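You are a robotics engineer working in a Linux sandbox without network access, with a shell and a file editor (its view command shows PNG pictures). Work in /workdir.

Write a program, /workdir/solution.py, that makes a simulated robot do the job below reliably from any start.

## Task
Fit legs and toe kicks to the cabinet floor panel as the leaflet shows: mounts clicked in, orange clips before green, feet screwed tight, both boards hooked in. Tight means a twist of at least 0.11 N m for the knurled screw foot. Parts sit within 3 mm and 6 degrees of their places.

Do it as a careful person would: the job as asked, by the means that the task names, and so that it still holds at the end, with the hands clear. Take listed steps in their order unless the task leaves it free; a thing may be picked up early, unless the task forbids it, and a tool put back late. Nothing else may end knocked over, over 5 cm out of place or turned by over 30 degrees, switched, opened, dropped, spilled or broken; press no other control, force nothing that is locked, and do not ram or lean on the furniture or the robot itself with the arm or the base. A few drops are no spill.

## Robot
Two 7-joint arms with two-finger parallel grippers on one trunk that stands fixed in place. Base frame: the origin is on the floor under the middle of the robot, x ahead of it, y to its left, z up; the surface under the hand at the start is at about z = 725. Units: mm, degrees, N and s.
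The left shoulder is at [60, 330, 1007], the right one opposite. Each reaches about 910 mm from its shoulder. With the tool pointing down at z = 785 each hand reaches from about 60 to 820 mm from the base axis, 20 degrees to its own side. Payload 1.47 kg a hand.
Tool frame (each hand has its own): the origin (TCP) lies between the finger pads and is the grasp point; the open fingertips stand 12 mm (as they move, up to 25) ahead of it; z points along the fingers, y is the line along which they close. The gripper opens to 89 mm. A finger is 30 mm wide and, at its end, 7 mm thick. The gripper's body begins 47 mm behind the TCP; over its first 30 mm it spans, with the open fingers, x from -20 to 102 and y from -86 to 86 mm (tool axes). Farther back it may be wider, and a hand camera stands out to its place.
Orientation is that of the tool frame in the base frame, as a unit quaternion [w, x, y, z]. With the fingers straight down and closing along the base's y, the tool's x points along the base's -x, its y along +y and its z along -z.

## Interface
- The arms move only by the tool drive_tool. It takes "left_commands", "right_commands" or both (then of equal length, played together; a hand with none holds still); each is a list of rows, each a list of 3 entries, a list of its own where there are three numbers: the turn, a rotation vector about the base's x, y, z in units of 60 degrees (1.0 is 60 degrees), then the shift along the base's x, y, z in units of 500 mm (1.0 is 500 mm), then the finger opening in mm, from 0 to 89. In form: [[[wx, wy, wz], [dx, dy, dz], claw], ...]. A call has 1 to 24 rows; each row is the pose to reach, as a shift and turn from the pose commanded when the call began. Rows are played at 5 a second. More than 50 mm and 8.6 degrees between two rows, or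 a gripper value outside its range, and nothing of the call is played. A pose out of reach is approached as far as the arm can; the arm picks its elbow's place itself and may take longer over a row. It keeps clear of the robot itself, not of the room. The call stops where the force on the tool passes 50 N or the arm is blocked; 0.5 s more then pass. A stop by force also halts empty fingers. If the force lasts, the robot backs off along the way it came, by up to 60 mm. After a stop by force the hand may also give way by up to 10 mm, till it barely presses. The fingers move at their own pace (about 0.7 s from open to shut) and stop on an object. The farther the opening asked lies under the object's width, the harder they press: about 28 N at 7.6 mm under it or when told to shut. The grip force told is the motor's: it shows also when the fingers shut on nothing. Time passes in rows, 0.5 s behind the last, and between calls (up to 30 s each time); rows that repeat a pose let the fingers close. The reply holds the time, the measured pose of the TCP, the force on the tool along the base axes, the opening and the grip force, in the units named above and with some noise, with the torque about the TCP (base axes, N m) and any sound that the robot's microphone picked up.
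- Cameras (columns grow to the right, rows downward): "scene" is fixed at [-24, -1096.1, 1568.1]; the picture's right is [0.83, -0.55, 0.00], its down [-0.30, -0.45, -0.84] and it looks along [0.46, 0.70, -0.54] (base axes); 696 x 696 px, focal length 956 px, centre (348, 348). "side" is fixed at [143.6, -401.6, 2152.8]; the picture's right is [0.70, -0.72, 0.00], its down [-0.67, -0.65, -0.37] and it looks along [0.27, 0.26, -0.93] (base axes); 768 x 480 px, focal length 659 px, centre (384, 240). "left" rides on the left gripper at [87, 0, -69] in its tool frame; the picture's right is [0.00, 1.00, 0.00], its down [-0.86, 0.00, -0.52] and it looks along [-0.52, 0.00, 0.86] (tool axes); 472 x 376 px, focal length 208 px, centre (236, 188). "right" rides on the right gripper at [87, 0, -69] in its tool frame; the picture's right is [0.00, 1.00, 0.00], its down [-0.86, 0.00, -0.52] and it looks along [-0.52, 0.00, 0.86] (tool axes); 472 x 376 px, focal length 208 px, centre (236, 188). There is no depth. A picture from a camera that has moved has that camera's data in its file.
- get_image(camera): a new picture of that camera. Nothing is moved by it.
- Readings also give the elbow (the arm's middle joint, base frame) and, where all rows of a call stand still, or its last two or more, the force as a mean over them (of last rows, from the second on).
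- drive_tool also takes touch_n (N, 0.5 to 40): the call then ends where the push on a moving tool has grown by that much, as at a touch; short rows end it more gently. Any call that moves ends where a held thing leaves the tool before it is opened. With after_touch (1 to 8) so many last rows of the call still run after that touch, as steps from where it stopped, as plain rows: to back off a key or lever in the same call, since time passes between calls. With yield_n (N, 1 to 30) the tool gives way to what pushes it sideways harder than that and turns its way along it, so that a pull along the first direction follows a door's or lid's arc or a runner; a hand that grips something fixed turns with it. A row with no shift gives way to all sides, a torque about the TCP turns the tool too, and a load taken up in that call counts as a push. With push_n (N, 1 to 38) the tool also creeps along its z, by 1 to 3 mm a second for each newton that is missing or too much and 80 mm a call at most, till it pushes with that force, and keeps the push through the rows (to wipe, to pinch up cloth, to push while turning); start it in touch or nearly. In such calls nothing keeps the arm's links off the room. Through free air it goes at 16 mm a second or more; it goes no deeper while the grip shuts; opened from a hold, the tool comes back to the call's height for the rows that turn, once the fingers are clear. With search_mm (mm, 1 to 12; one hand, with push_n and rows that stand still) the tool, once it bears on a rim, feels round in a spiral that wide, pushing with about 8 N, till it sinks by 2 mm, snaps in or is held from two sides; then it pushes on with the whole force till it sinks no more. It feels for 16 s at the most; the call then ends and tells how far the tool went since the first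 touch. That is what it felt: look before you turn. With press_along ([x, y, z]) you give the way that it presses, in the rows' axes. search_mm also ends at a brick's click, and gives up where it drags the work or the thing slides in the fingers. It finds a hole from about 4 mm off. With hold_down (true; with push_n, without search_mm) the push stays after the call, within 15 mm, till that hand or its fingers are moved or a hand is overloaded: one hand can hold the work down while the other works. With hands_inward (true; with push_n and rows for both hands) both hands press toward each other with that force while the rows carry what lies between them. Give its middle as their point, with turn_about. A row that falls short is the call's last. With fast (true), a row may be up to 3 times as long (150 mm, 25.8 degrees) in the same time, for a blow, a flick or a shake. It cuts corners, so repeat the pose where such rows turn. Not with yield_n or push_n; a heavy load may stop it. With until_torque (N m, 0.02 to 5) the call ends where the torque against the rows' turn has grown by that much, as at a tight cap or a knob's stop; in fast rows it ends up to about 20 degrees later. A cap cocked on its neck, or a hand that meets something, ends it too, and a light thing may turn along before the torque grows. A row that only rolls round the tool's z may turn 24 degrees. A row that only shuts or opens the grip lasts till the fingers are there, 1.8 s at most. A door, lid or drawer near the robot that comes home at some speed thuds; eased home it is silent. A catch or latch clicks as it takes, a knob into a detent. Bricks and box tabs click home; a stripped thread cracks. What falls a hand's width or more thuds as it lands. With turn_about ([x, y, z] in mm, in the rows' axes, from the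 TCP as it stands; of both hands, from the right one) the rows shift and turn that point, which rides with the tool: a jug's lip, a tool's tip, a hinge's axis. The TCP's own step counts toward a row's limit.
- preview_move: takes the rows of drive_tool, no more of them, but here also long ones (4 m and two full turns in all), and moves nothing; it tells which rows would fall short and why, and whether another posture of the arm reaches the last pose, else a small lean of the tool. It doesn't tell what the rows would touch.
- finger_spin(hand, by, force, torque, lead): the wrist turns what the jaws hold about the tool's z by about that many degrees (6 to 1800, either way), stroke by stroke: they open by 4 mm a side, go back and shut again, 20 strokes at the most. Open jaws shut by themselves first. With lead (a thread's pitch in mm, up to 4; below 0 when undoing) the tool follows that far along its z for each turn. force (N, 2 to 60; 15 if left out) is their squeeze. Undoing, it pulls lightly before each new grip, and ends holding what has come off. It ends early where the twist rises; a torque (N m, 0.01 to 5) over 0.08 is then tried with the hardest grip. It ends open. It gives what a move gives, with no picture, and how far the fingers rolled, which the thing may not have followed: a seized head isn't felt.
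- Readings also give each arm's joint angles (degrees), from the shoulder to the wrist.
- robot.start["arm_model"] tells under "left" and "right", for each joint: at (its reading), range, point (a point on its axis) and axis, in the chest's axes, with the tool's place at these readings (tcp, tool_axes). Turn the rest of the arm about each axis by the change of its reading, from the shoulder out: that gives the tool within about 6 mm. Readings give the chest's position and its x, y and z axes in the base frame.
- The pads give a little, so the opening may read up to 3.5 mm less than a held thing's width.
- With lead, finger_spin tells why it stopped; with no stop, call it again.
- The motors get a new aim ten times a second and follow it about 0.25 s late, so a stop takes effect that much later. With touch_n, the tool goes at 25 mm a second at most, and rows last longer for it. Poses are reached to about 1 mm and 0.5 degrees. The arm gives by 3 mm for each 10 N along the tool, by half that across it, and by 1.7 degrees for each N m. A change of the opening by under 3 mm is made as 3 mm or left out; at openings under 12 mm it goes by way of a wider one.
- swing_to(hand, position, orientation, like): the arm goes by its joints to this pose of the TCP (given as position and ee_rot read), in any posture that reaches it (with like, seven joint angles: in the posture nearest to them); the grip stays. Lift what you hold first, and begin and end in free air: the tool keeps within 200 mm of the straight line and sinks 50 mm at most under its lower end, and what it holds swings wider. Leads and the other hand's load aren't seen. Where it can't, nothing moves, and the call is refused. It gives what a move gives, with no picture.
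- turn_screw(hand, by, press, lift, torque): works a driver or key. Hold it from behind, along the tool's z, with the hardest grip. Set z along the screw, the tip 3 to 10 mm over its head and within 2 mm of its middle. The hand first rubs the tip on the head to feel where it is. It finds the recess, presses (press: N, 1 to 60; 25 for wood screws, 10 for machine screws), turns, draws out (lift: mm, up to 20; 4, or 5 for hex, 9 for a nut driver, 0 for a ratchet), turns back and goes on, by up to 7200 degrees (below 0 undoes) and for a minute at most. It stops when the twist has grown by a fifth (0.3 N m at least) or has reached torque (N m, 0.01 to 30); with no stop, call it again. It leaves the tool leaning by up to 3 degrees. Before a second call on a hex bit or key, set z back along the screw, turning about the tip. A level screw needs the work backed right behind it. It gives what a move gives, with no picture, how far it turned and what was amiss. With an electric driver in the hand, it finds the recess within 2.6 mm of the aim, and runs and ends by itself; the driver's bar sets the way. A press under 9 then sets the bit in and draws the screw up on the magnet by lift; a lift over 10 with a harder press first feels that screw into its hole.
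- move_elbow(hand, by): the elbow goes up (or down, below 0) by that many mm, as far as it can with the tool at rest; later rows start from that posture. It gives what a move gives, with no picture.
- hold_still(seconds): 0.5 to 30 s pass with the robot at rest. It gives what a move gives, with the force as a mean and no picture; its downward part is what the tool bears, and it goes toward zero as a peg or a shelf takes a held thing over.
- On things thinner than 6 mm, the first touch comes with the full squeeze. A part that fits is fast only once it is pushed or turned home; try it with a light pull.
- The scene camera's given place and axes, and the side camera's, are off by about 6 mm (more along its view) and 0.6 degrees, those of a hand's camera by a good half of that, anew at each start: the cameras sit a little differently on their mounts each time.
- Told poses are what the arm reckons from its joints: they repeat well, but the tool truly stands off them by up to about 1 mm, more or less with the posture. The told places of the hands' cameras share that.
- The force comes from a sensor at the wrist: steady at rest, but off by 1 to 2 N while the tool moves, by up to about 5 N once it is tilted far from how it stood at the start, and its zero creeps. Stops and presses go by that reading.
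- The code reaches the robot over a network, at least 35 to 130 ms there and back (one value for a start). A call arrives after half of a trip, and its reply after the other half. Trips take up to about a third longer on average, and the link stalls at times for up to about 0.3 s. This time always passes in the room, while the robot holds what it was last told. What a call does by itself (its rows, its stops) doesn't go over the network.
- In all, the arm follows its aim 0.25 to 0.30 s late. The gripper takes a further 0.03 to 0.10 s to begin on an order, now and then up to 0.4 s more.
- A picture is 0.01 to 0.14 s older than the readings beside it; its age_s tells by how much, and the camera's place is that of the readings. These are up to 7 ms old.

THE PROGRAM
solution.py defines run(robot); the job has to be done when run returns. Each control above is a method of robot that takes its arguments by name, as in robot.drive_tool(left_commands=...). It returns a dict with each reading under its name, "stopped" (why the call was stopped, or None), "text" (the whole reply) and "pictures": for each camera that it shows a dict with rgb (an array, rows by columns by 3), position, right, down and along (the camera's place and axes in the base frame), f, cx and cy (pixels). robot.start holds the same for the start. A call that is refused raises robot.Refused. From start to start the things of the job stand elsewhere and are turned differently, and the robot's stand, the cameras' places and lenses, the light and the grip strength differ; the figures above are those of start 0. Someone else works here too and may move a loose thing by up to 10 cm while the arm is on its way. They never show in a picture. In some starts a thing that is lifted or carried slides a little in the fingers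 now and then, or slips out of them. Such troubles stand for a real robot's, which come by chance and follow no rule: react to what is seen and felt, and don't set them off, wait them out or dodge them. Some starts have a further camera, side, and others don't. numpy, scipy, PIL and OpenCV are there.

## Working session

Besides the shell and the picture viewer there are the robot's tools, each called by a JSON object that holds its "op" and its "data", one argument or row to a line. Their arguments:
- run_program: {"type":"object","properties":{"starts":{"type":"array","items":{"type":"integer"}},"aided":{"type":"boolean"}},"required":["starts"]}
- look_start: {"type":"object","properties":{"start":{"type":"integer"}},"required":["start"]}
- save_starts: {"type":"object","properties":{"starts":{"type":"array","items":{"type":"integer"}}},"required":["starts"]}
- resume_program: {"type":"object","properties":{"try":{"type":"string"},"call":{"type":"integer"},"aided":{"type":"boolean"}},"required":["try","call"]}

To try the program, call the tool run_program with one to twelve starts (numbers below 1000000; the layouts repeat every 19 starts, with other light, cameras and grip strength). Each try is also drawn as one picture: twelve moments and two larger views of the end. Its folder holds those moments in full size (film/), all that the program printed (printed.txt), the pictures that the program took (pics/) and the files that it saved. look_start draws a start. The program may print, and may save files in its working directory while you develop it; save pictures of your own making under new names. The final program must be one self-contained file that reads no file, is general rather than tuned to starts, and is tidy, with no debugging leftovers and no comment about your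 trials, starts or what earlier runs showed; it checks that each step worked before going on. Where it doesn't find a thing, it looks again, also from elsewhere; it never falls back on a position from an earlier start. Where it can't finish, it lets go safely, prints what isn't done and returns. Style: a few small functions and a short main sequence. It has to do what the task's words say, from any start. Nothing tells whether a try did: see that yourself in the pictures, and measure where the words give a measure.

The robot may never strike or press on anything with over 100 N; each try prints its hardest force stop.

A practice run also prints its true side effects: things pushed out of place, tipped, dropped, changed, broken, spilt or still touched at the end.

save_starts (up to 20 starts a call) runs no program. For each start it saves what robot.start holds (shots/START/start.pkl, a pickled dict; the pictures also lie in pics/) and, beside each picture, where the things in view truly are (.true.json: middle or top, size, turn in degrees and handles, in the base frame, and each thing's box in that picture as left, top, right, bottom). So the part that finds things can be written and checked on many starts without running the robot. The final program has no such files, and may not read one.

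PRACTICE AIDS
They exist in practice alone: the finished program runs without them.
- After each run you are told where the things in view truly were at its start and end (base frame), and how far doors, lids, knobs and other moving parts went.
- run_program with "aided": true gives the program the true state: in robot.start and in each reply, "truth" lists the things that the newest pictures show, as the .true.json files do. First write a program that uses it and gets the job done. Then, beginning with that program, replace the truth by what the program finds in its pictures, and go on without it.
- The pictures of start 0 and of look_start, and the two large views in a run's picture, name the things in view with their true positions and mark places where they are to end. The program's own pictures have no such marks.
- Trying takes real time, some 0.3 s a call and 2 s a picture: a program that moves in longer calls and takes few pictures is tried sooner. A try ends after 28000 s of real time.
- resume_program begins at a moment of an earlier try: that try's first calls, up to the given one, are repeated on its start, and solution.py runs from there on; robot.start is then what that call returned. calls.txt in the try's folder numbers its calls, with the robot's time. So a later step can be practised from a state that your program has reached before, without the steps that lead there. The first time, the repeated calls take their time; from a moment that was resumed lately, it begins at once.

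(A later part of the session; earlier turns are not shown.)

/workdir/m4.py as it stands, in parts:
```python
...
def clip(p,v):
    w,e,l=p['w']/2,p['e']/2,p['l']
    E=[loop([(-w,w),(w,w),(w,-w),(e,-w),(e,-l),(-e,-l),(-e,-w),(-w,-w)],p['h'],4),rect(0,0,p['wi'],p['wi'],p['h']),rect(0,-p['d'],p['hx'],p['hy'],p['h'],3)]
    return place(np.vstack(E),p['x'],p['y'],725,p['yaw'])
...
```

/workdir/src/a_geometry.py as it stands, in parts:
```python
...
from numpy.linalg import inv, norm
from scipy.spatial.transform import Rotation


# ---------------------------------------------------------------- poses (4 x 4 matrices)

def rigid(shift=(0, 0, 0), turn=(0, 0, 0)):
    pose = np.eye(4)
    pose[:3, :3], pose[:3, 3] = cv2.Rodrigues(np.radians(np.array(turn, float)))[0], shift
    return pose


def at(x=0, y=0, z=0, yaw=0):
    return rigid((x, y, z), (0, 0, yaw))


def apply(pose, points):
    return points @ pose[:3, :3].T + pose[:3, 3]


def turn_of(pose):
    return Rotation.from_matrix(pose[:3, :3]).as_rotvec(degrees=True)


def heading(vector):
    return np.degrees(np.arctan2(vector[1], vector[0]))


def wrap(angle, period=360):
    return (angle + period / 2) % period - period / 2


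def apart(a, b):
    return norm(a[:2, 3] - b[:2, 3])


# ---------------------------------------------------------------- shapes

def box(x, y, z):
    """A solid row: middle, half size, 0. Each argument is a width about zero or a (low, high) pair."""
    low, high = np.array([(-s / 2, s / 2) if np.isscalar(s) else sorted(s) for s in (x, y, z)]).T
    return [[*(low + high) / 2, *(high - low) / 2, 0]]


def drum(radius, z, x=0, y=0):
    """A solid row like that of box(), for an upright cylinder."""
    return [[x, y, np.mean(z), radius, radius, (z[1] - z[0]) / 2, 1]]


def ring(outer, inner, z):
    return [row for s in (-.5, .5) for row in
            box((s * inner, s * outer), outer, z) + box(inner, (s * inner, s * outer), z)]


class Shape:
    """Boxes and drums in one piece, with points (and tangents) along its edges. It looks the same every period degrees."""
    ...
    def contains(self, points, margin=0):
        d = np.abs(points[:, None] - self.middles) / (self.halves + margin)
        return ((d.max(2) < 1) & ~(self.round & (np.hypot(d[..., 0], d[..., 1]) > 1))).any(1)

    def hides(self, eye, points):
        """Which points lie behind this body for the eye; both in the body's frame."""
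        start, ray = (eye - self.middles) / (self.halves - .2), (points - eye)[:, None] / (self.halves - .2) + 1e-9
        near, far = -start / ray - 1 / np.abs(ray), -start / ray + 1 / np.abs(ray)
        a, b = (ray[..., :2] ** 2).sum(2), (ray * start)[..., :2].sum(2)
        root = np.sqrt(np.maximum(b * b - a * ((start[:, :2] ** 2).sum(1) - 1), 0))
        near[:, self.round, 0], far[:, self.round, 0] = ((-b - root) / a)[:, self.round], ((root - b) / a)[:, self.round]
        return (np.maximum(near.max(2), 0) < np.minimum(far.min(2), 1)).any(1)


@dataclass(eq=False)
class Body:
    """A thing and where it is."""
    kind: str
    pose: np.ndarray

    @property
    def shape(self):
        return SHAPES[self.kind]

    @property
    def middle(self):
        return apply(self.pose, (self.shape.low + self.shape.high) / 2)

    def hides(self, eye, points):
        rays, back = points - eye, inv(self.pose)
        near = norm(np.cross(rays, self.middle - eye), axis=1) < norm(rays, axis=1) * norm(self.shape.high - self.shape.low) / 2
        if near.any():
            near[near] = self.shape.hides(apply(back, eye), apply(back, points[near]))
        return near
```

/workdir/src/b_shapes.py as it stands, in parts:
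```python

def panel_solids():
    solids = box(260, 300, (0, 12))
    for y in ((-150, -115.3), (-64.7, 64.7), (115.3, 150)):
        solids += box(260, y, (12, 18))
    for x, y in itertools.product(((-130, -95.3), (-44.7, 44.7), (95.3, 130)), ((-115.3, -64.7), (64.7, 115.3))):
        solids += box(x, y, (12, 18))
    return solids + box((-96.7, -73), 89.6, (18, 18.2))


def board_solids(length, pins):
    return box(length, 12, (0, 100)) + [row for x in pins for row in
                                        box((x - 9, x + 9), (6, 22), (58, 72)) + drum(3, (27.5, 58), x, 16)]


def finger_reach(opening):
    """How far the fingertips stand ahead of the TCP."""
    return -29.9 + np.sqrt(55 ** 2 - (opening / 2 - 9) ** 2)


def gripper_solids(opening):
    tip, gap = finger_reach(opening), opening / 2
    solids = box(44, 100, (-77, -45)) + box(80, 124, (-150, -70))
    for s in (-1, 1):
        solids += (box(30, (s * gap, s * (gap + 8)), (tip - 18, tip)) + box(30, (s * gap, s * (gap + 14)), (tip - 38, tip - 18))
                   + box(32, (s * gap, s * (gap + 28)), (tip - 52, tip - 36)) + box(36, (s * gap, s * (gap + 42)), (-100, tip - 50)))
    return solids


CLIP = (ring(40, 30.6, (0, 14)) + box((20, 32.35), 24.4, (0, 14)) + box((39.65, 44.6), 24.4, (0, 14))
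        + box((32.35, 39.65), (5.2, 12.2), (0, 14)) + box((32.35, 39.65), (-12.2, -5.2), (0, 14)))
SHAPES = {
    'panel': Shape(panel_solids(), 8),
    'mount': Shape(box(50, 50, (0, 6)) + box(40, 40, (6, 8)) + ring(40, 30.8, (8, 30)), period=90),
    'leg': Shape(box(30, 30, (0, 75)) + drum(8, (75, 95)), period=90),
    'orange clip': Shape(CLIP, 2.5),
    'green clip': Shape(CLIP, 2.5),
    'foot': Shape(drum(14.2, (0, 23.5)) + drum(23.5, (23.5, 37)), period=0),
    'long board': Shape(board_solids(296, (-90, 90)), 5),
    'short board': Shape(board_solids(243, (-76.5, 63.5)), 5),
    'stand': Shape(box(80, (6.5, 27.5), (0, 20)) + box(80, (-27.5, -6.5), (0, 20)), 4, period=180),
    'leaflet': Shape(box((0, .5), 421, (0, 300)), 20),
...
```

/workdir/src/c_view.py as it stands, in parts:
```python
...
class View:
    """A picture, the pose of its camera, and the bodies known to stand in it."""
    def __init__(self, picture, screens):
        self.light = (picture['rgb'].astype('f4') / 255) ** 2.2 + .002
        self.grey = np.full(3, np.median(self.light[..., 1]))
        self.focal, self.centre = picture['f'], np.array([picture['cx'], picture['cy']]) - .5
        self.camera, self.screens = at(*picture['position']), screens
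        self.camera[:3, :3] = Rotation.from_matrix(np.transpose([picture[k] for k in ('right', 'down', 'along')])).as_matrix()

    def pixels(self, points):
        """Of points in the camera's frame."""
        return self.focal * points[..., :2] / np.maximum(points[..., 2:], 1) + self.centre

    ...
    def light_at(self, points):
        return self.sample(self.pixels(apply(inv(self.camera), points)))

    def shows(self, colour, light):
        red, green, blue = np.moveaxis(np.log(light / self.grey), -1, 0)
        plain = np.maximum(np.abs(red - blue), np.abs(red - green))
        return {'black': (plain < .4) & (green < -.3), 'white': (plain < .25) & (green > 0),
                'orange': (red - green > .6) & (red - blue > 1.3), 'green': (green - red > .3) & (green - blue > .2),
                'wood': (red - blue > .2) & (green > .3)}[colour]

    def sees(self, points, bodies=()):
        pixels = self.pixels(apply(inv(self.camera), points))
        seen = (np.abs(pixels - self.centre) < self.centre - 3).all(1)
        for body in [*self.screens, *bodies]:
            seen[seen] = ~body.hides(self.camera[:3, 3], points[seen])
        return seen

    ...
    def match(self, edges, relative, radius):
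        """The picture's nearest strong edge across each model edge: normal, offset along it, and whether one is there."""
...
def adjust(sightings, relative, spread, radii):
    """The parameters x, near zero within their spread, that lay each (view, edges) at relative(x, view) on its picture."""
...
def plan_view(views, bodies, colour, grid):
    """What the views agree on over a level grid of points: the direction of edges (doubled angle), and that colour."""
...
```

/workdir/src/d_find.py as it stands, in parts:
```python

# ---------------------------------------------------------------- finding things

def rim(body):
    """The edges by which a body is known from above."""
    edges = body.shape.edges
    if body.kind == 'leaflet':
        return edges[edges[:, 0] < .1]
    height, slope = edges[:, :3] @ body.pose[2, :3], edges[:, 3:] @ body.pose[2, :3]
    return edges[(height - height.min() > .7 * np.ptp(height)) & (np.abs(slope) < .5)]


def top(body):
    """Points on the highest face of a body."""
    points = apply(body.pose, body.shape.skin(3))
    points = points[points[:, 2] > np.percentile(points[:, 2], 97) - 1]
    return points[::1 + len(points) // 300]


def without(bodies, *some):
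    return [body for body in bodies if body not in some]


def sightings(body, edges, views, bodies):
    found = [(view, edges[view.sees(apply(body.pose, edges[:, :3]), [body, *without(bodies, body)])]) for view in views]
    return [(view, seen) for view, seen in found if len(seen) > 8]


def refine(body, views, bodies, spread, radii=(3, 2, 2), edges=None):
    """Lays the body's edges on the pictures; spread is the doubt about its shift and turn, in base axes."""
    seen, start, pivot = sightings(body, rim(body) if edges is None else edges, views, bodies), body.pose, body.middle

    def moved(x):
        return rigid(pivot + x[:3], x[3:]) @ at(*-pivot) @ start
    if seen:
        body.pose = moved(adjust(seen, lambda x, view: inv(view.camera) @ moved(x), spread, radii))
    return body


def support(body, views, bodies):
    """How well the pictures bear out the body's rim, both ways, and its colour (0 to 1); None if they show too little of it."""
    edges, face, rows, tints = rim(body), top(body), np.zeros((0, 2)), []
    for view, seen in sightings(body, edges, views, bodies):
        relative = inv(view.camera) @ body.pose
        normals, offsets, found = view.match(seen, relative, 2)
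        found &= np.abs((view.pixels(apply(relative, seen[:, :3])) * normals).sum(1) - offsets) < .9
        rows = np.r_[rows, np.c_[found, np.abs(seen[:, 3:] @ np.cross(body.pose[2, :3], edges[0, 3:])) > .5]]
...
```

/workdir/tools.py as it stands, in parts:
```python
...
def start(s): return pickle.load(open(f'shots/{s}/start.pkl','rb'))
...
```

View /tmp/a.jpg

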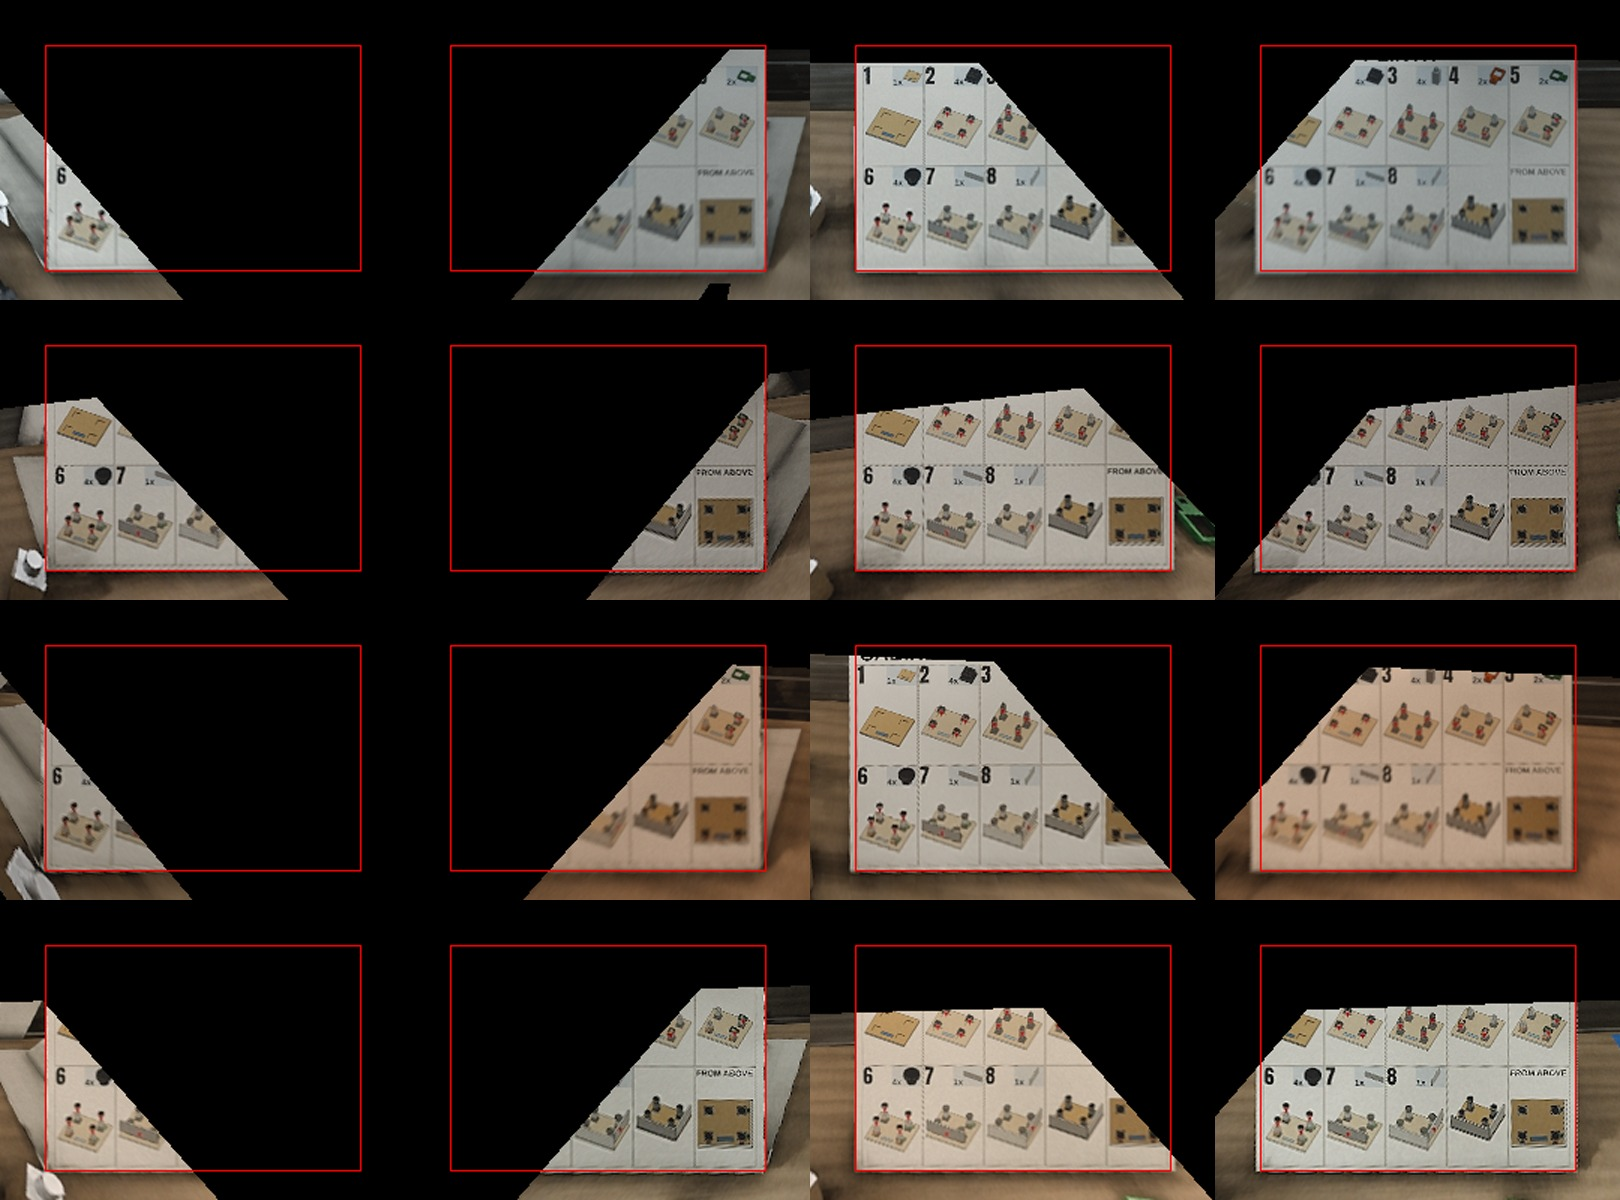

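```bash
cd /workdir; python3 - <<'E'
s=open('src/a_geometry.py').read()
s=s.replace('''from scipy.spatial.transform import Rotation

''','''from scipy.spatial.transform import Rotation

TABLE = 725
WRIST = 247  # from the TCP back to the wrist's bend
OPEN = 88


class Mishap(Exception):
    """A step went wrong, or something is not where it was seen."""

''')
s=s.replace('''def apply(pose, points):''','''def tool(yaw, tilt):
    """A hand that points down, with its camera toward yaw and its fingers swung that way by tilt."""
    return at(yaw=yaw) @ rigid(turn=(0, -tilt, 0)) @ np.diag([1, -1, -1, 1])


def raised(pose, height):
    return at(z=height) @ pose


def apply(pose, points):''')
s=s.replace('''def wrap(angle, period=360):
    return (angle + period / 2) % period - period / 2


def apart(a, b):
    return norm(a[:2, 3] - b[:2, 3])
''','''def apart(a, b):
    return norm(a[:2, 3] - b[:2, 3])


def part_way(start, goal, share):
    """The pose that lies that share of the way from start to goal."""
    step = inv(start) @ goal
    return start @ rigid(share * step[:3, 3], share * turn_of(step))
''')
s=s.replace('''    def hides(self, eye, points):
        rays, back''','''    @property
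    def edges(self):
        return np.c_[apply(self.pose, self.shape.edges[:, :3]), self.shape.edges[:, 3:] @ self.pose[:3, :3].T]

    def skin(self, spacing):
        return apply(self.pose, self.shape.skin(spacing))

    def hides(self, eye, points):
        rays, back''')
open('src/a_geometry.py','w').write(s)
open('src/b_shapes.py','w').write('''

def panel_solids():
    solids = box(260, 300, (0, 12))
    for y in ((-150, -115.3), (-64.7, 64.7), (115.3, 150)):
        solids += box(260, y, (12, 18))
    for x, y in itertools.product(((-130, -95.3), (-44.7, 44.7), (95.3, 130)), ((-115.3, -64.7), (64.7, 115.3))):
        solids += box(x, y, (12, 18))
    return solids + box((-96.7, -73), 89.6, (18, 18.2))


def board_solids(length, pins):
    return box(length, 12, (0, 100)) + [row for x in pins for row in
                                        box((x - 9, x + 9), (6, 22), (58, 72)) + drum(3, (27.5, 58), x, 16)]


def finger_reach(opening):
    """How far the fingertips stand ahead of the TCP."""
    return -29.9 + np.sqrt(55 ** 2 - (opening / 2 - 9) ** 2)


@cache
def gripper(opening):
    tip, gap = finger_reach(opening), opening / 2
    solids = box(44, 100, (-77, -47)) + box(80, 124, (-150, -70))
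    for s in (-1, 1):
        for width, thickness, z in (30, 8, (tip - 18, tip)), (30, 14, (tip - 38, tip - 18)), \\
                                   (32, 28, (tip - 52, tip - 36)), (36, 42, (-100, tip - 50)):
            solids += box(width, (s * gap, s * (gap + thickness)), z)
    return Shape(solids, 1000)


@cache
def hand_skin(opening):
    """Points all over the gripper, its camera and the wrist."""
    rest = (box((78, 118), 36, (-100, -55)) + box((40, 100), 30, (-130, -90)) + box((-62, -35), 44, (-118, -72))
            + drum(52, (-290, -150)))
    return np.r_[gripper(opening).skin(10), Shape(rest, 1000).skin(14)]


CLIP = Shape(ring(40, 30.6, (0, 14)) + box((20, 32.35), 24.4, (0, 14)) + box((39.65, 44.6), 24.4, (0, 14))
             + box((32.35, 39.65), (5.2, 12.2), (0, 14)) + box((32.35, 39.65), (-12.2, -5.2), (0, 14)), 2.5)
KINDS = {  # shape and colour
    'long board': (Shape(board_solids(296, (-90, 90)), 5), 'white'),
    'short board': (Shape(board_solids(243, (-76.5, 63.5)), 5), 'white'),
    'leg': (Shape(box(30, 30, (0, 75)) + drum(8, (75, 95)), period=90), 'white'),
    'mount': (Shape(box(50, 50, (0, 6)) + box(40, 40, (6, 8)) + ring(40, 30.8, (8, 30)), period=90), 'black'),
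    'foot': (Shape(drum(14.2, (0, 23.5)) + drum(23.5, (23.5, 37)), period=0), 'black'),
    'orange clip': (CLIP, 'orange'),
    'green clip': (CLIP, 'green'),
    'panel': (Shape(panel_solids(), 8), 'wood'),
    'stand': (Shape(box(80, (6.5, 27.5), (0, 20)) + box(80, (-27.5, -6.5), (0, 20)), 4, period=180), 'wood'),
    'leaflet': (Shape(box((0, .5), 428, (0, 320)), 20), 'white'),
    'next bay': (Shape(box(600, (0, 150), (0, 75)), 1000), None),
}


@dataclass(eq=False)
class Body:
    """A thing and where it is. The kind of a gripper is its opening."""
    kind: object
    pose: np.ndarray

    @property
    def shape(self):
        return KINDS[self.kind][0] if self.kind in KINDS else gripper(self.kind)

'''+s[s.index('    @property\n    def middle'):]+'''

def without(bodies, *some):
    return [body for body in bodies if body not in some]


# ---------------------------------------------------------------- the leaflet's steps

@dataclass(eq=False)
class Slot:
    """Where a part goes on the panel, and the heights over that seat at which it meets the rims that take it."""
    kind: str
    seat: np.ndarray
    rims: tuple
    host: str


CORNERS = [(70, 90), (70, -90), (-70, 90), (-70, -90)]
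SLOTS = [*(Slot('mount', at(x, y, 12), (6,), 'panel') for x, y in CORNERS),
         *(Slot('leg', at(x, y, 20), (22,), 'mount') for x, y in CORNERS),
         *(Slot('orange clip', at(-70, y, 42, 180), (53,), 'leg') for y in (90, -90)),
         Slot('green clip', at(70, -90, 42, -90), (53,), 'leg'), Slot('green clip', at(-70, -90, 56, -90), (39,), 'leg'),
         *(Slot('foot', at(x, y, 107), (8,), 'leg') for x, y in CORNERS),
         Slot('long board', at(-122, 0, 18, -90), (10.5,), 'orange clip'),
         Slot('short board', at(6.5, -142, 18), (24.5, 10.5), 'green clip')]
THREAD, PITCH, TIGHT = 12, 2, .15  # of a foot: its way down, its way for each turn, and the twist aimed at (N m)
''')
s=s[:s.index('\n\n@dataclass(eq=False)\nclass Body')]
open('src/a_geometry.py','w').write(s)

s=open('src/c_view.py').read()
s=s.replace('''        self.grey = np.full(3, np.median(self.light[..., 1]))
''','''        self.grey = np.full(3, np.median(self.light[..., 1]))
''')
open('src/c_view.py','w').write(s)
open('src/d_find.py','w').write('''

# ---------------------------------------------------------------- finding things

def rim(body):
    """The edges by which a body is known from above."""
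    edges = body.edges
    if body.kind == 'leaflet':
        return edges[body.shape.edges[:, 0] < .1]
    return edges[(edges[:, 2] - edges[:, 2].min() > .7 * np.ptp(edges[:, 2])) & (np.abs(edges[:, 5]) < .5)]


def face(body):
    """Points of a body that show its colour from above."""
    if body.kind == 'leaflet':
        return apply(body.pose, body.shape.edges[:, :3] * [0, .98, 1])
    points = body.skin(3)
    points = points[points[:, 2] > np.percentile(points[:, 2], 97) - 1]
    return points[::1 + len(points) // 300]


def sightings(edges, views, bodies):
    found = [(view, edges[view.sees(edges[:, :3], bodies)]) for view in views]
    return [(view, seen) for view, seen in found if len(seen) > 8]


def offset(edges, views, bodies, frame, spread, radii):
    """The shift and turn that lays these edges on the pictures; spread is the doubt about them in that frame."""
    def moved(x):
        return frame @ rigid(x[:3], x[3:]) @ inv(frame)
    seen = sightings(edges, views, bodies)
    return moved(adjust(seen, lambda x, view: inv(view.camera) @ moved(x), spread, radii)) if seen else np.eye(4)


def refined(body, views, bodies, radii=(4, 3, 2, 2)):
    """A copy of a resting body, moved to where the pictures show it."""
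    spread = 5, 5, 2 * ('board' in body.kind and len(views) > 1), 0, 0, 5
    return Body(body.kind, offset(rim(body), views, [*bodies, body], at(*body.middle), spread, radii) @ body.pose)


def support(body, views, bodies):
    """How well the pictures bear out a body's rim, along and across, and its colour: 0 to 1, or nan if too little shows."""
    edges, points, hits, along, tints = rim(body), face(body), [], [], []
    for view, seen in sightings(edges, views, [*bodies, body]):
        normals, places, found = view.match(seen, inv(view.camera), 2)
        hits += list(found & (np.abs((view.pixels(apply(inv(view.camera), seen[:, :3])) * normals).sum(1) - places) < .9))
        along += list(np.abs(seen[:, 3:] @ edges[0, 3:]) > .7)
        tints += list(view.shows(KINDS[body.kind][1], view.light_at(points[None]))[0, view.sees(points, bodies)])
    hits, along = np.array(hits, bool), np.array(along, bool)
    body.dbg = np.round([len(hits) / len(edges), *(sum(hits[way]) / (3 + sum(way)) for way in (along, ~along)), sum(tints) / (1 + len(tints))], 2)  #dbg
    if len(hits) < .3 * len(edges) or min(sum(along), sum(~along)) < 6:
        return np.nan
    return min(*(sum(hits[way]) / (3 + sum(way)) for way in (along, ~along)), 2 * sum(tints) / (1 + len(tints)))


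def candidates(model, views, bodies, centre, reach, count, yaws=None):
    """Copies of a body that rests over the origin, moved to where its rim and colour suit the pictures best."""
    edges, tinted = rim(model), face(model)
    points = np.r_[edges[:, :3], tinted]
    radius, (heights, level) = norm(points[:, :2], axis=1).max(), np.unique(points[:, 2].round(), return_inverse=True)
    pitch = 2 if radius < 100 else 4
    pad = int(radius / pitch) + 2
    xs, ys = np.meshgrid(*[centre[k] + pitch * np.arange(-(reach[k] // pitch) - pad, reach[k] // pitch + pad + 1.) for k in (0, 1)])
    field = np.dstack([plan_view(views, bodies, KINDS[model.kind][1], np.dstack([xs, ys, 0 * xs + z])) for z in heights])
    best, turn = -1, 0
    for yaw in np.arange(*(yaws or (0, model.shape.period + .1)), np.degrees(1.5 * pitch / radius)):
        column, row = (apply(at(yaw=yaw), points)[:, :2] / pitch + pad).round().astype(int).T
        tx, ty, tz = apply(at(yaw=yaw), edges[:, 3:]).T
        template = np.zeros((2 * pad + 1, 2 * pad + 1, len(heights), 3), 'f4')
        np.add.at(template, (row, column, level), np.r_[np.c_[ty * ty - tx * tx, -2 * tx * ty, 0 * tz] / len(edges),
                                                        np.tile([0, 0, .4 / len(tinted)], (len(tinted), 1))])
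        score = cv2.matchTemplate(field, template.reshape(*template.shape[:2], -1), cv2.TM_CCORR)
        best, turn = np.maximum(best, score), np.where(score > best, yaw, turn)
    for _ in range(count):
        row, column = np.unravel_index(best.argmax(), best.shape)
        cv2.circle(best, (int(column), int(row)), 20 // pitch, -1, -1)
        for flip in {0, 180 * (model.shape.period == 360 and not yaws)}:
            yield Body(model.kind, at(xs[0, column + pad], ys[row + pad, 0], 0, turn[row, column] + flip) @ model.pose)


def overlap(a, b):
    return b.shape.contains(apply(inv(b.pose), np.r_[a.skin(8), [a.middle]]), -1).any() or norm(a.middle - b.middle) < 25


def find(model, count, views, bodies, centre, reach, yaws=None, least=.45):
    """Up to count bodies like the model, within reach (x, y) of that centre and clear of the known bodies."""
    tall = [body for body in bodies if 'board' in body.kind]
    trials = [refined(body, views, bodies) for body in candidates(model, views, tall, centre, reach, count + 4, yaws)]
    found, scores = [], np.nan_to_num([support(body, views, bodies) for body in trials])
    log('find', model.kind, [(round(scores[i], 2), *trials[i].pose[:2, 3].round()) for i in np.argsort(-scores)[:count + 2]])  #dbg
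    for index in np.argsort(-scores):
        if scores[index] > least and not any(overlap(trials[index], other) for other in [*bodies, *found]):
            found.append(trials[index])
    return found[:count]
''')
open('src/e_hand.py','w').write('''

# ---------------------------------------------------------------- one arm

class Hand:
    """An arm with its gripper and camera. Rows count from the pose last commanded, which is kept as aim."""

    def __init__(self, robot, side):
        self.robot, self.side, self.reply = robot, side, robot.start
        self.shoulder = np.add(robot.start['chest position'], robot.start['arm_model'][side]['point'][1])
        self.aim, self.opening, self.parked = self.pose, OPEN, False
        self.held = None  # a body in the tool's frame
        self.camera_error, self.cast = np.eye(4), np.ones(3)

    def read(self, name):
        return np.array(self.reply[f'{self.side}_{name}'])

    @property
    def pose(self):
        pose = at(*self.read('position'))
        pose[:3, :3] = Rotation.from_quat(np.roll(self.read('ee_rot'), -1)).as_matrix()
        return pose

    @property
    def skin(self):
        return np.r_[hand_skin(int(self.read('opening'))), self.held.skin(10)] if self.held else hand_skin(self.opening)

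    def bearing(self, pose):
        """The direction from the shoulder to the wrist, and how far the hand is twisted from it."""
        direction = heading(apply(pose, np.array([0, 0, -WRIST])) - self.shoulder)
        return direction, (heading(pose[:3, 1]) - direction + 270) % 360 - 180

    def reaches(self, pose):
        x, y, z = (self.shoulder - pose[:3, 3]) @ pose[:3, :3]
        return 260 < np.hypot(z + WRIST, np.hypot(x, y) - 76) < 636 and abs(self.bearing(pose)[1]) < 135

    def between(self, start, goal, step=45, bow=0):
        """Poses up to goal. The wrist goes straight, or bows toward the robot, and never twists through its stop."""
        spin = sum(self.bearing(goal)) - sum(self.bearing(start))
        first, last = start @ at(z=-WRIST), goal @ at(z=-WRIST) @ rigid()
        last[:3, :3] = at(yaw=-spin)[:3, :3] @ last[:3, :3]

        def pose(share):
            wrist = part_way(first, last, share)
            wrist[:3, :3] = at(yaw=share * spin)[:3, :3] @ wrist[:3, :3]
            return at(x=-bow * np.sin(np.pi * share)) @ wrist @ at(z=WRIST)
        steps = [inv(pose(share)) @ pose(share + .1) for share in np.arange(0, .95, .1)]
        count = int(10 * max(max(norm(s[:3, 3]) / step, norm(turn_of(s)) / 8) for s in steps)) + 1
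        return [pose((k + 1) / count) for k in range(count)]

    def rows(self, poses):
        rows, turn = [], np.zeros(3)
        for pose in poses:
            short = turn_of(pose @ inv(self.aim))
            turn = min(short, short * (1 - 360 / max(norm(short), 1)), key=lambda t: norm(t - turn) + (norm(short) < 1) * norm(t))
            rows.append([list(turn / 60), list((pose - self.aim)[:3, 3] / 500), float(self.opening)])
        return {f'{self.side}_commands': rows}

    def can_follow(self, poses):
        return 'would fall short' not in self.robot.preview_move(**self.rows(poses))['text']

    def drive(self, poses, **options):
        """Plays the poses. Tells whether they ran to their end."""
        self.parked = False
        for first in range(0, len(poses), 24):
            self.reply = self.robot.drive_tool(**self.rows(poses[first:first + 24]), **options)
            self.aim = self.pose if self.reply['stopped'] or 'push_n' in options else poses[first:first + 24][-1]
            log_call(self, len(poses), options)  #dbg
            if self.reply['stopped']:
                return False
        return True

    def move(self, poses):
        """Plays poses that lie in free air."""
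        arrived, miss = self.drive(poses), inv(self.aim) @ self.pose
        off = max(norm(miss[:3, 3]), 1.5 * norm(turn_of(miss)))
        self.aim = part_way(self.aim, self.pose, .35 if off < 1.5 else 1)
        if not arrived or off > 15:
            raise Mishap(f'the {self.side} hand was held up')

    def glide(self, goal, step=45):
        self.move(self.between(self.aim, goal, step))

    def lower(self, goal, force):
        """Goes slowly toward goal till it touches something. Tells how far above goal it ended."""
        self.drive(self.between(self.aim, goal, 5), touch_n=force)
        return self.pose[2, 3] - goal[2, 3]

    def grip(self, opening):
        self.opening = opening
        self.drive([self.aim])
        return float(self.read('opening'))

    def rest(self):
        self.reply = self.robot.hold_still(seconds=.5)

    def park(self):
        if not self.parked:
            turn = np.roll(Rotation.from_matrix(tool(0, 15)[:3, :3]).as_quat(), 1)
            self.reply = self.robot.swing_to(hand=self.side, position=[450., 1.4 * self.shoulder[1], TABLE + 275.],
                                             orientation=list(turn), like=[0, 0, 0, 115, 0, 60, 0])
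            self.aim, self.parked = self.pose, True

    def look(self):
        self.rest()
        screens = [Body(int(self.read('opening')), self.pose)]
        view = View(self.robot.get_image(camera=self.side)['pictures'][self.side],
                    screens + ([Body(self.held.kind, self.pose @ self.held.pose)] if self.held else []))
        view.hand = self
        return self.corrected(view, self.camera_error, self.cast)

    @staticmethod
    def corrected(view, camera_error, cast):
        view.camera, view.grey = view.camera @ camera_error, view.grey * cast
        return view
''')
open('src/f_bench.py','w').write('''

# ---------------------------------------------------------------- the bench

class Bench:
    """Both hands, and all that is known to stand on the bench."""

    def __init__(self, robot):
        self.hands = [Hand(robot, 'left'), Hand(robot, 'right')]
        self.panel, self.fixtures, self.loose = None, [], []
        self.filled = {}  # for each filled slot, its part's pose on the panel

    @property
    def work(self):
        return [self.panel, *(Body(slot.kind, self.panel.pose @ pose) for slot, pose in self.filled.items())]

    @property
    def bodies(self):
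        return [*self.work, *self.fixtures, *self.loose]

    @property
    def ceiling(self):
        """The height above which only the leaflet is in the way."""
        return max(TABLE + 105, *(body.skin(50)[:, 2].max() for body in self.work)) + 22

    def use(self, hand):
        for other in without(self.hands, hand):
            other.park()

    def missing(self, kind):
        wanted = [slot for slot in SLOTS if slot.kind == kind and slot not in self.filled]
        return len(wanted) - sum(body.kind == kind for body in [*self.loose, *(hand.held for hand in self.hands if hand.held)])


def views_from(bench, hand, stations):
    """Pictures from high stations (x, y, yaw, tilt); one that is out of reach is drawn in toward the shoulder."""
    bench.use(hand)
    views = []
    for x, y, yaw, tilt in stations:
        place = np.array([x, y, TABLE + 255.])
        poses = [at(*place + share * (hand.shoulder - place)) @ tool(yaw, tilt) for share in np.arange(0, .4, .02)]
        for pose in list(filter(hand.reaches, poses))[:1]:
            hand.glide(pose)
            views.append(hand.look())
    return views


def find_panel(bench):
    views = []
    for x, y, tilt in (520, 130, 20), (620, 260, 30), (420, 260, 10):
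        for hand, sign in zip(bench.hands, (1, -1)):
            views += views_from(bench, hand, [(x, sign * y, 0, tilt)])
        for panel in find(Body('panel', at(z=TABLE)), 1, views, [], (620, 0), (220, 350), (-40, 40), least=.15):
            return panel, views
    raise Mishap('the panel was not found')


def calibrate(bench, views):
    """Finds, from pictures of the bare panel, its place and how each hand's camera sits and tints."""
    panel, nudge = bench.panel, lambda x: rigid(x[:3], x[3:])

    def error(x, hand):
        return nudge(x[6 * bench.hands.index(hand):][:6])

    def moved(x):
        return panel.pose @ nudge(x[12:]) @ inv(panel.pose)
    x = adjust(sightings(rim(panel), views, [panel]), lambda x, view: inv(view.camera @ error(x, view.hand)) @ moved(x),
               [4, 4, 4, .4, .4, .4] * 2 + [10, 10, 0, 0, 0, 3], (8, 8, 6, 4, 3, 2, 2))
    panel.pose = moved(x) @ panel.pose
    for hand in bench.hands:
        own, points = [view for view in views if view.hand is hand], face(panel)
        light = np.vstack([view.light_at(points[None])[0, view.sees(points)] for view in own])
        hand.camera_error, hand.cast = error(x, hand), np.median(light / light[:, 1:2], 0) / [1.2, 1, .78]
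        for view in own:
            hand.corrected(view, hand.camera_error, hand.cast)
    log('calibrate', x.round(2), panel.pose[:3, 3].round(1), [hand.cast.round(2) for hand in bench.hands])  #dbg


def tour(bench, stations):
    """Pictures by each hand over its own half of the bench; the stations count from the panel, for the left half."""
    x0, y0 = bench.panel.pose[:2, 3]
    return [view for hand, sign in zip(bench.hands, (1, -1)) for view in
            views_from(bench, hand, [(x0 + x, y0 + sign * y, sign * yaw, tilt) for x, y, yaw, tilt in stations])]


TOURS = [[(-190, 400, 0, 15), (-60, 400, 0, 20), (70, 400, 0, 30), (70, 150, 0, 30), (-60, 150, 0, 20), (-190, 150, 0, 15)],
         [(-150, 480, 0, 15), (40, 480, 0, 35), (40, 290, 0, 35), (-150, 290, 0, 15), (-150, 40, 0, 15), (40, 40, 0, 35)],
         [(-120, 330, 90, 10), (30, 330, 70, 20), (30, 220, -70, 20), (-120, 220, -90, 10)]]


def find_parts(bench, views):
    centre = bench.panel.pose[:2, 3] + [50, -20]
    for kind in KINDS:
        if bench.missing(kind):
            bench.loose += find(Body(kind, at(z=TABLE)), bench.missing(kind), views, bench.bodies, centre, (290, 530))


def find_fixtures(bench, views):
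    x, y = bench.panel.pose[:2, 3]
    leaflet = find(Body('leaflet', rigid((0, 0, TABLE), (0, 30, 0))), 1, views, bench.loose, (x + 230, y), (100, 200), (-20, 20), .2)
    stands = find(Body('stand', at(z=TABLE)), 2, views, bench.bodies, (x, y), (150, 500), least=.55)
    return [*leaflet, *stands, Body('next bay', at(x, y + 505, TABLE))]


def survey(bench):
    """Finds the panel and everything round it."""
    for hand in bench.hands:
        hand.park()
    bench.panel, views = find_panel(bench)
    views += tour(bench, [(-40, 20, 50, 20), (-60, 20, -120, 0)]) + tour(bench, TOURS[0])
    save(views, 'survey')  #dbg
    calibrate(bench, views)
    find_parts(bench, views)
    bench.fixtures = find_fixtures(bench, views)
    for stations in TOURS[1:]:
        if any(map(bench.missing, KINDS)):
            views += tour(bench, stations)
            find_parts(bench, views)
    log_bench(bench)  #dbg
''')
open('src/z_debug.py','w').write('''

import pickle, time, traceback, copy
np.set_printoptions(linewidth=250, suppress=True, legacy='1.25')
LOG = {'n': 0, 't': 0, 'file': None, 'saves': 0, 't0': time.time()}


def log(*words):
    if LOG['file'] is None:
        LOG['file'] = open('log.txt', 'w')
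    print(f"{LOG['n']:4d} {LOG['t']:6.1f}", *words, file=LOG['file'], flush=True)


def brief(pose):
    return np.r_[pose[:3, 3], heading(pose[:3, 0]), np.degrees(np.arccos(np.clip(pose[2, 2], -1, 1)))].round(1)


def six(pose):
    return np.r_[pose[:3, 3], turn_of(pose)].round(2)


def log_call(hand, count, options):
    r = hand.reply
    log('   .', hand.side[0], count, options or '', hand.read('position'), 'F', hand.read('wrist_force'), 'T', hand.read('wrist_torque'), 'o', hand.read('opening'),
        'q', hand.read('joint angles').round().astype(int), (r['stopped'] or '')[:60], r.get('heard') or '', *[k for k in r if 'reach' in k])


def log_bench(bench):
    for b in bench.bodies:
        log('body', b.kind, brief(b.pose), b.middle.round())
    save_state(bench)


def save_state(bench):
    hands = [{k: v for k, v in h.__dict__.items() if k not in ('robot', 'reply', 'held')} | {'held': h.held and (h.held.kind, h.held.pose)} for h in bench.hands]
    pack = lambda bodies: [(b.kind, b.pose) for b in bodies]
    pickle.dump(dict(hands=hands, panel=bench.panel.pose, fixtures=pack(bench.fixtures), loose=pack(bench.loose),
                     filled={SLOTS.index(s): p for s, p in bench.filled.items()}), open(f"state{LOG['n']:04d}.pkl", 'wb'))


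def load_state(bench, state):
    for h, d in zip(bench.hands, state['hands']):
        h.__dict__.update(d)
        h.held = d['held'] and Body(*d['held'])
    bench.panel, bench.filled = Body('panel', state['panel']), {SLOTS[i]: p for i, p in state['filled'].items()}
    bench.fixtures, bench.loose = ([Body(*b) for b in state[k]] for k in ('fixtures', 'loose'))


def save(views, tag, **more):
    rows = [dict(rgb=(255 * (v.light - .002).clip(0) ** (1 / 2.2)).round().astype('u1'), side=v.hand.side, focal=v.focal, centre=v.centre, camera=v.camera, grey=v.grey,
                 screens=[(b.kind, b.pose) for b in v.screens]) for v in views]
    pickle.dump(dict(views=rows, **more), open(f"{tag}{LOG['n']:04d}.pkl", 'wb'))


class Counted:
    def __init__(self, robot):
        self.robot, self.start, self.Refused = robot, robot.start, robot.Refused

    def __getattr__(self, name):
        def call(**arguments):
            reply = getattr(self.robot, name)(**arguments)
            LOG['n'] += 1
            LOG['t'] = reply.get('time_s', LOG['t'])
            if name == 'preview_move' and 'fall short' in reply['text']:
                log('preview', reply['text'][:200].replace('\\n', ' '))
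            return reply
        return call


def debug_run(robot, main):
    try:
        main(Counted(robot))
    except Exception:
        log(traceback.format_exc())
        print(traceback.format_exc()[-400:])
    log('end', 'real', round(time.time() - LOG['t0']), 'cpu', round(time.process_time()))
''')
E
cat > build.py <<'E'
import glob,sys,re
# build.py [extra.py | final]
arg=sys.argv[1] if len(sys.argv)>1 else None
parts=[open(f).read() for f in sorted(glob.glob('/workdir/src/*.py')) if not(arg=='final' and 'debug' in f)]
s=''.join(parts)
if arg=='final': s=''.join(l for l in s.splitlines(True) if not l.rstrip().endswith('#dbg'))
else:
    if arg: s+='\n\n'+open(arg).read()
    s+='\n\nmain = run\n\n\ndef run(robot):\n    debug_run(robot, main)\n'
compile(s,'solution.py','exec')
open('/workdir/solution.py','w').write(s);print(len(s.splitlines()),'lines')
E
cat > x1.py <<'E'
def run(robot):
    bench=Bench(robot)
    pickle.dump(robot.start.get('truth'),open('truth.pkl','wb'))
    survey(bench)
    print([bench.missing(k) for k in KINDS],[b.kind for b in bench.fixtures])
E
python3 build.py x1.py
```

```text
747 lines
```

{"op": "run_program", "data": {
  "starts": [38,40]
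}}

```text
start 38: the program ran to its end; ended at 83 s after 61 calls; force stops 0; side effects: none; picture: runs/014_start38/film.png
truly, at the start (base frame, mm): square cabinet leg middle [727.0, 229.0, 772.0], turned 150.0 degrees; square cabinet leg middle [503.0, 386.0, 772.0], turned -172.0 degrees; square cabinet leg middle [711.0, 158.0, 772.0], turned 152.0 degrees; square cabinet leg middle [565.0, 416.0, 772.0], turned 135.0 degrees; orange kick clip middle [440.0, -322.0, 732.0], turned -39.0 degrees; orange kick clip middle [762.0, -151.0, 732.0], turned 0.0 degrees; green kick clip middle [662.0, -524.0, 732.0], turned -114.0 degrees; green kick clip middle [825.0, -358.0, 732.0], turned -117.0 degrees; long toe kick middle [582.0, 324.0, 779.0], turned 179.0 degrees; short toe kick middle [639.0, -416.0, 779.0], turned -1.0 degrees; black leg mount middle [468.0, 143.0, 740.0], turned -180.0 degrees; knurled screw foot middle [434.0, -450.0, 743.0], turned -24.0 degrees; black leg mount middle [443.0, 253.0, 740.0], turned 177.0 degrees; knurled screw foot middle [560.0, -500.0, 743.0], turned 175.0 degrees; black leg mount middle [539.0, 152.0, 740.0], turned -90.0 degrees; knurled screw foot middle [665.0, -268.0, 743.0], turned -106.0 degrees
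truly, at the end (base frame, mm): square cabinet leg middle [727.0, 229.0, 772.0], turned 150.0 degrees; square cabinet leg middle [503.0, 386.0, 772.0], turned -172.0 degrees; square cabinet leg middle [711.0, 158.0, 772.0], turned 152.0 degrees; square cabinet leg middle [565.0, 416.0, 772.0], turned 135.0 degrees; orange kick clip middle [440.0, -322.0, 732.0], turned -39.0 degrees; orange kick clip middle [762.0, -151.0, 732.0], turned 0.0 degrees; green kick clip middle [662.0, -524.0, 732.0], turned -114.0 degrees; green kick clip middle [825.0, -358.0, 732.0], turned -117.0 degrees; long toe kick middle [582.0, 324.0, 779.0], turned 179.0 degrees; short toe kick middle [639.0, -416.0, 779.0], turned -1.0 degrees; black leg mount middle [468.0, 143.0, 740.0], turned -180.0 degrees; knurled screw foot middle [434.0, -450.0, 743.0], turned -24.0 degrees; black leg mount middle [443.0, 253.0, 740.0], turned 177.0 degrees; knurled screw foot middle [560.0, -500.0, 743.0], turned 175.0 degrees; black leg mount middle [539.0, 152.0, 740.0], turned -90.0 degrees; knurled screw foot middle [665.0, -268.0, 743.0], turned -106.0 degrees
solution.py:120: RuntimeWarning: divide by zero encountered in divide
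  d = np.abs(points[:, None] - self.middles) / (self.halves + margin)
solution.py:120: RuntimeWarning: invalid value encountered in divide
  d = np.abs(points[:, None] - self.middles) / (self.halves + margin)
[0, 0, 0, 0, 0, 0, 0, 0, 0, 0, 0] ['leaflet', 'next bay']

start 40: the program ran to its end; ended at 84 s after 61 calls; force stops 0; side effects: none; picture: runs/014_start40/film.png
truly, at the start (base frame, mm): square cabinet leg middle [599.0, 144.0, 772.0], turned 141.0 degrees; square cabinet leg middle [906.0, 211.0, 772.0], turned 147.0 degrees; square cabinet leg middle [853.0, 243.0, 772.0], turned 4.0 degrees; square cabinet leg middle [899.0, 360.0, 772.0], turned 74.0 degrees; orange kick clip middle [778.0, -345.0, 732.0], turned -126.0 degrees; orange kick clip middle [536.0, -338.0, 732.0], turned -84.0 degrees; green kick clip middle [613.0, -256.0, 732.0], turned -16.0 degrees; green kick clip middle [893.0, -341.0, 732.0], turned 78.0 degrees; long toe kick middle [692.0, 327.0, 779.0], turned 177.0 degrees; short toe kick middle [705.0, -421.0, 779.0], turned 0.0 degrees; black leg mount middle [757.0, 208.0, 740.0], turned 171.0 degrees; knurled screw foot middle [499.0, -213.0, 743.0], turned 124.0 degrees; black leg mount middle [521.0, 204.0, 740.0], turned -48.0 degrees; knurled screw foot middle [601.0, -530.0, 743.0], turned -97.0 degrees; black leg mount middle [512.0, 1.0, 740.0], turned -12.0 degrees; knurled screw foot middle [655.0, -344.0, 743.0], turned -22.0 degrees
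truly, at the end (base frame, mm): square cabinet leg middle [599.0, 144.0, 772.0], turned 141.0 degrees; square cabinet leg middle [906.0, 211.0, 772.0], turned 147.0 degrees; square cabinet leg middle [853.0, 243.0, 772.0], turned 4.0 degrees; square cabinet leg middle [899.0, 360.0, 772.0], turned 74.0 degrees; orange kick clip middle [778.0, -345.0, 732.0], turned -126.0 degrees; orange kick clip middle [536.0, -338.0, 732.0], turned -84.0 degrees; green kick clip middle [613.0, -256.0, 732.0], turned -16.0 degrees; green kick clip middle [893.0, -341.0, 732.0], turned 78.0 degrees; long toe kick middle [692.0, 327.0, 779.0], turned 177.0 degrees; short toe kick middle [705.0, -421.0, 779.0], turned 0.0 degrees; black leg mount middle [757.0, 208.0, 740.0], turned 171.0 degrees; knurled screw foot middle [499.0, -213.0, 743.0], turned 124.0 degrees; black leg mount middle [521.0, 204.0, 740.0], turned -48.0 degrees; knurled screw foot middle [601.0, -530.0, 743.0], turned -97.0 degrees; black leg mount middle [512.0, 1.0, 740.0], turned -12.0 degrees; knurled screw foot middle [655.0, -344.0, 743.0], turned -22.0 degrees
solution.py:120: RuntimeWarning: divide by zero encountered in divide
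  d = np.abs(points[:, None] - self.middles) / (self.halves + margin)
solution.py:120: RuntimeWarning: invalid value encountered in divide
  d = np.abs(points[:, None] - self.middles) / (self.halves + margin)
[0, 0, 0, 0, 0, 0, 0, 0, 0, 0, 0] ['leaflet', 'next bay']
```

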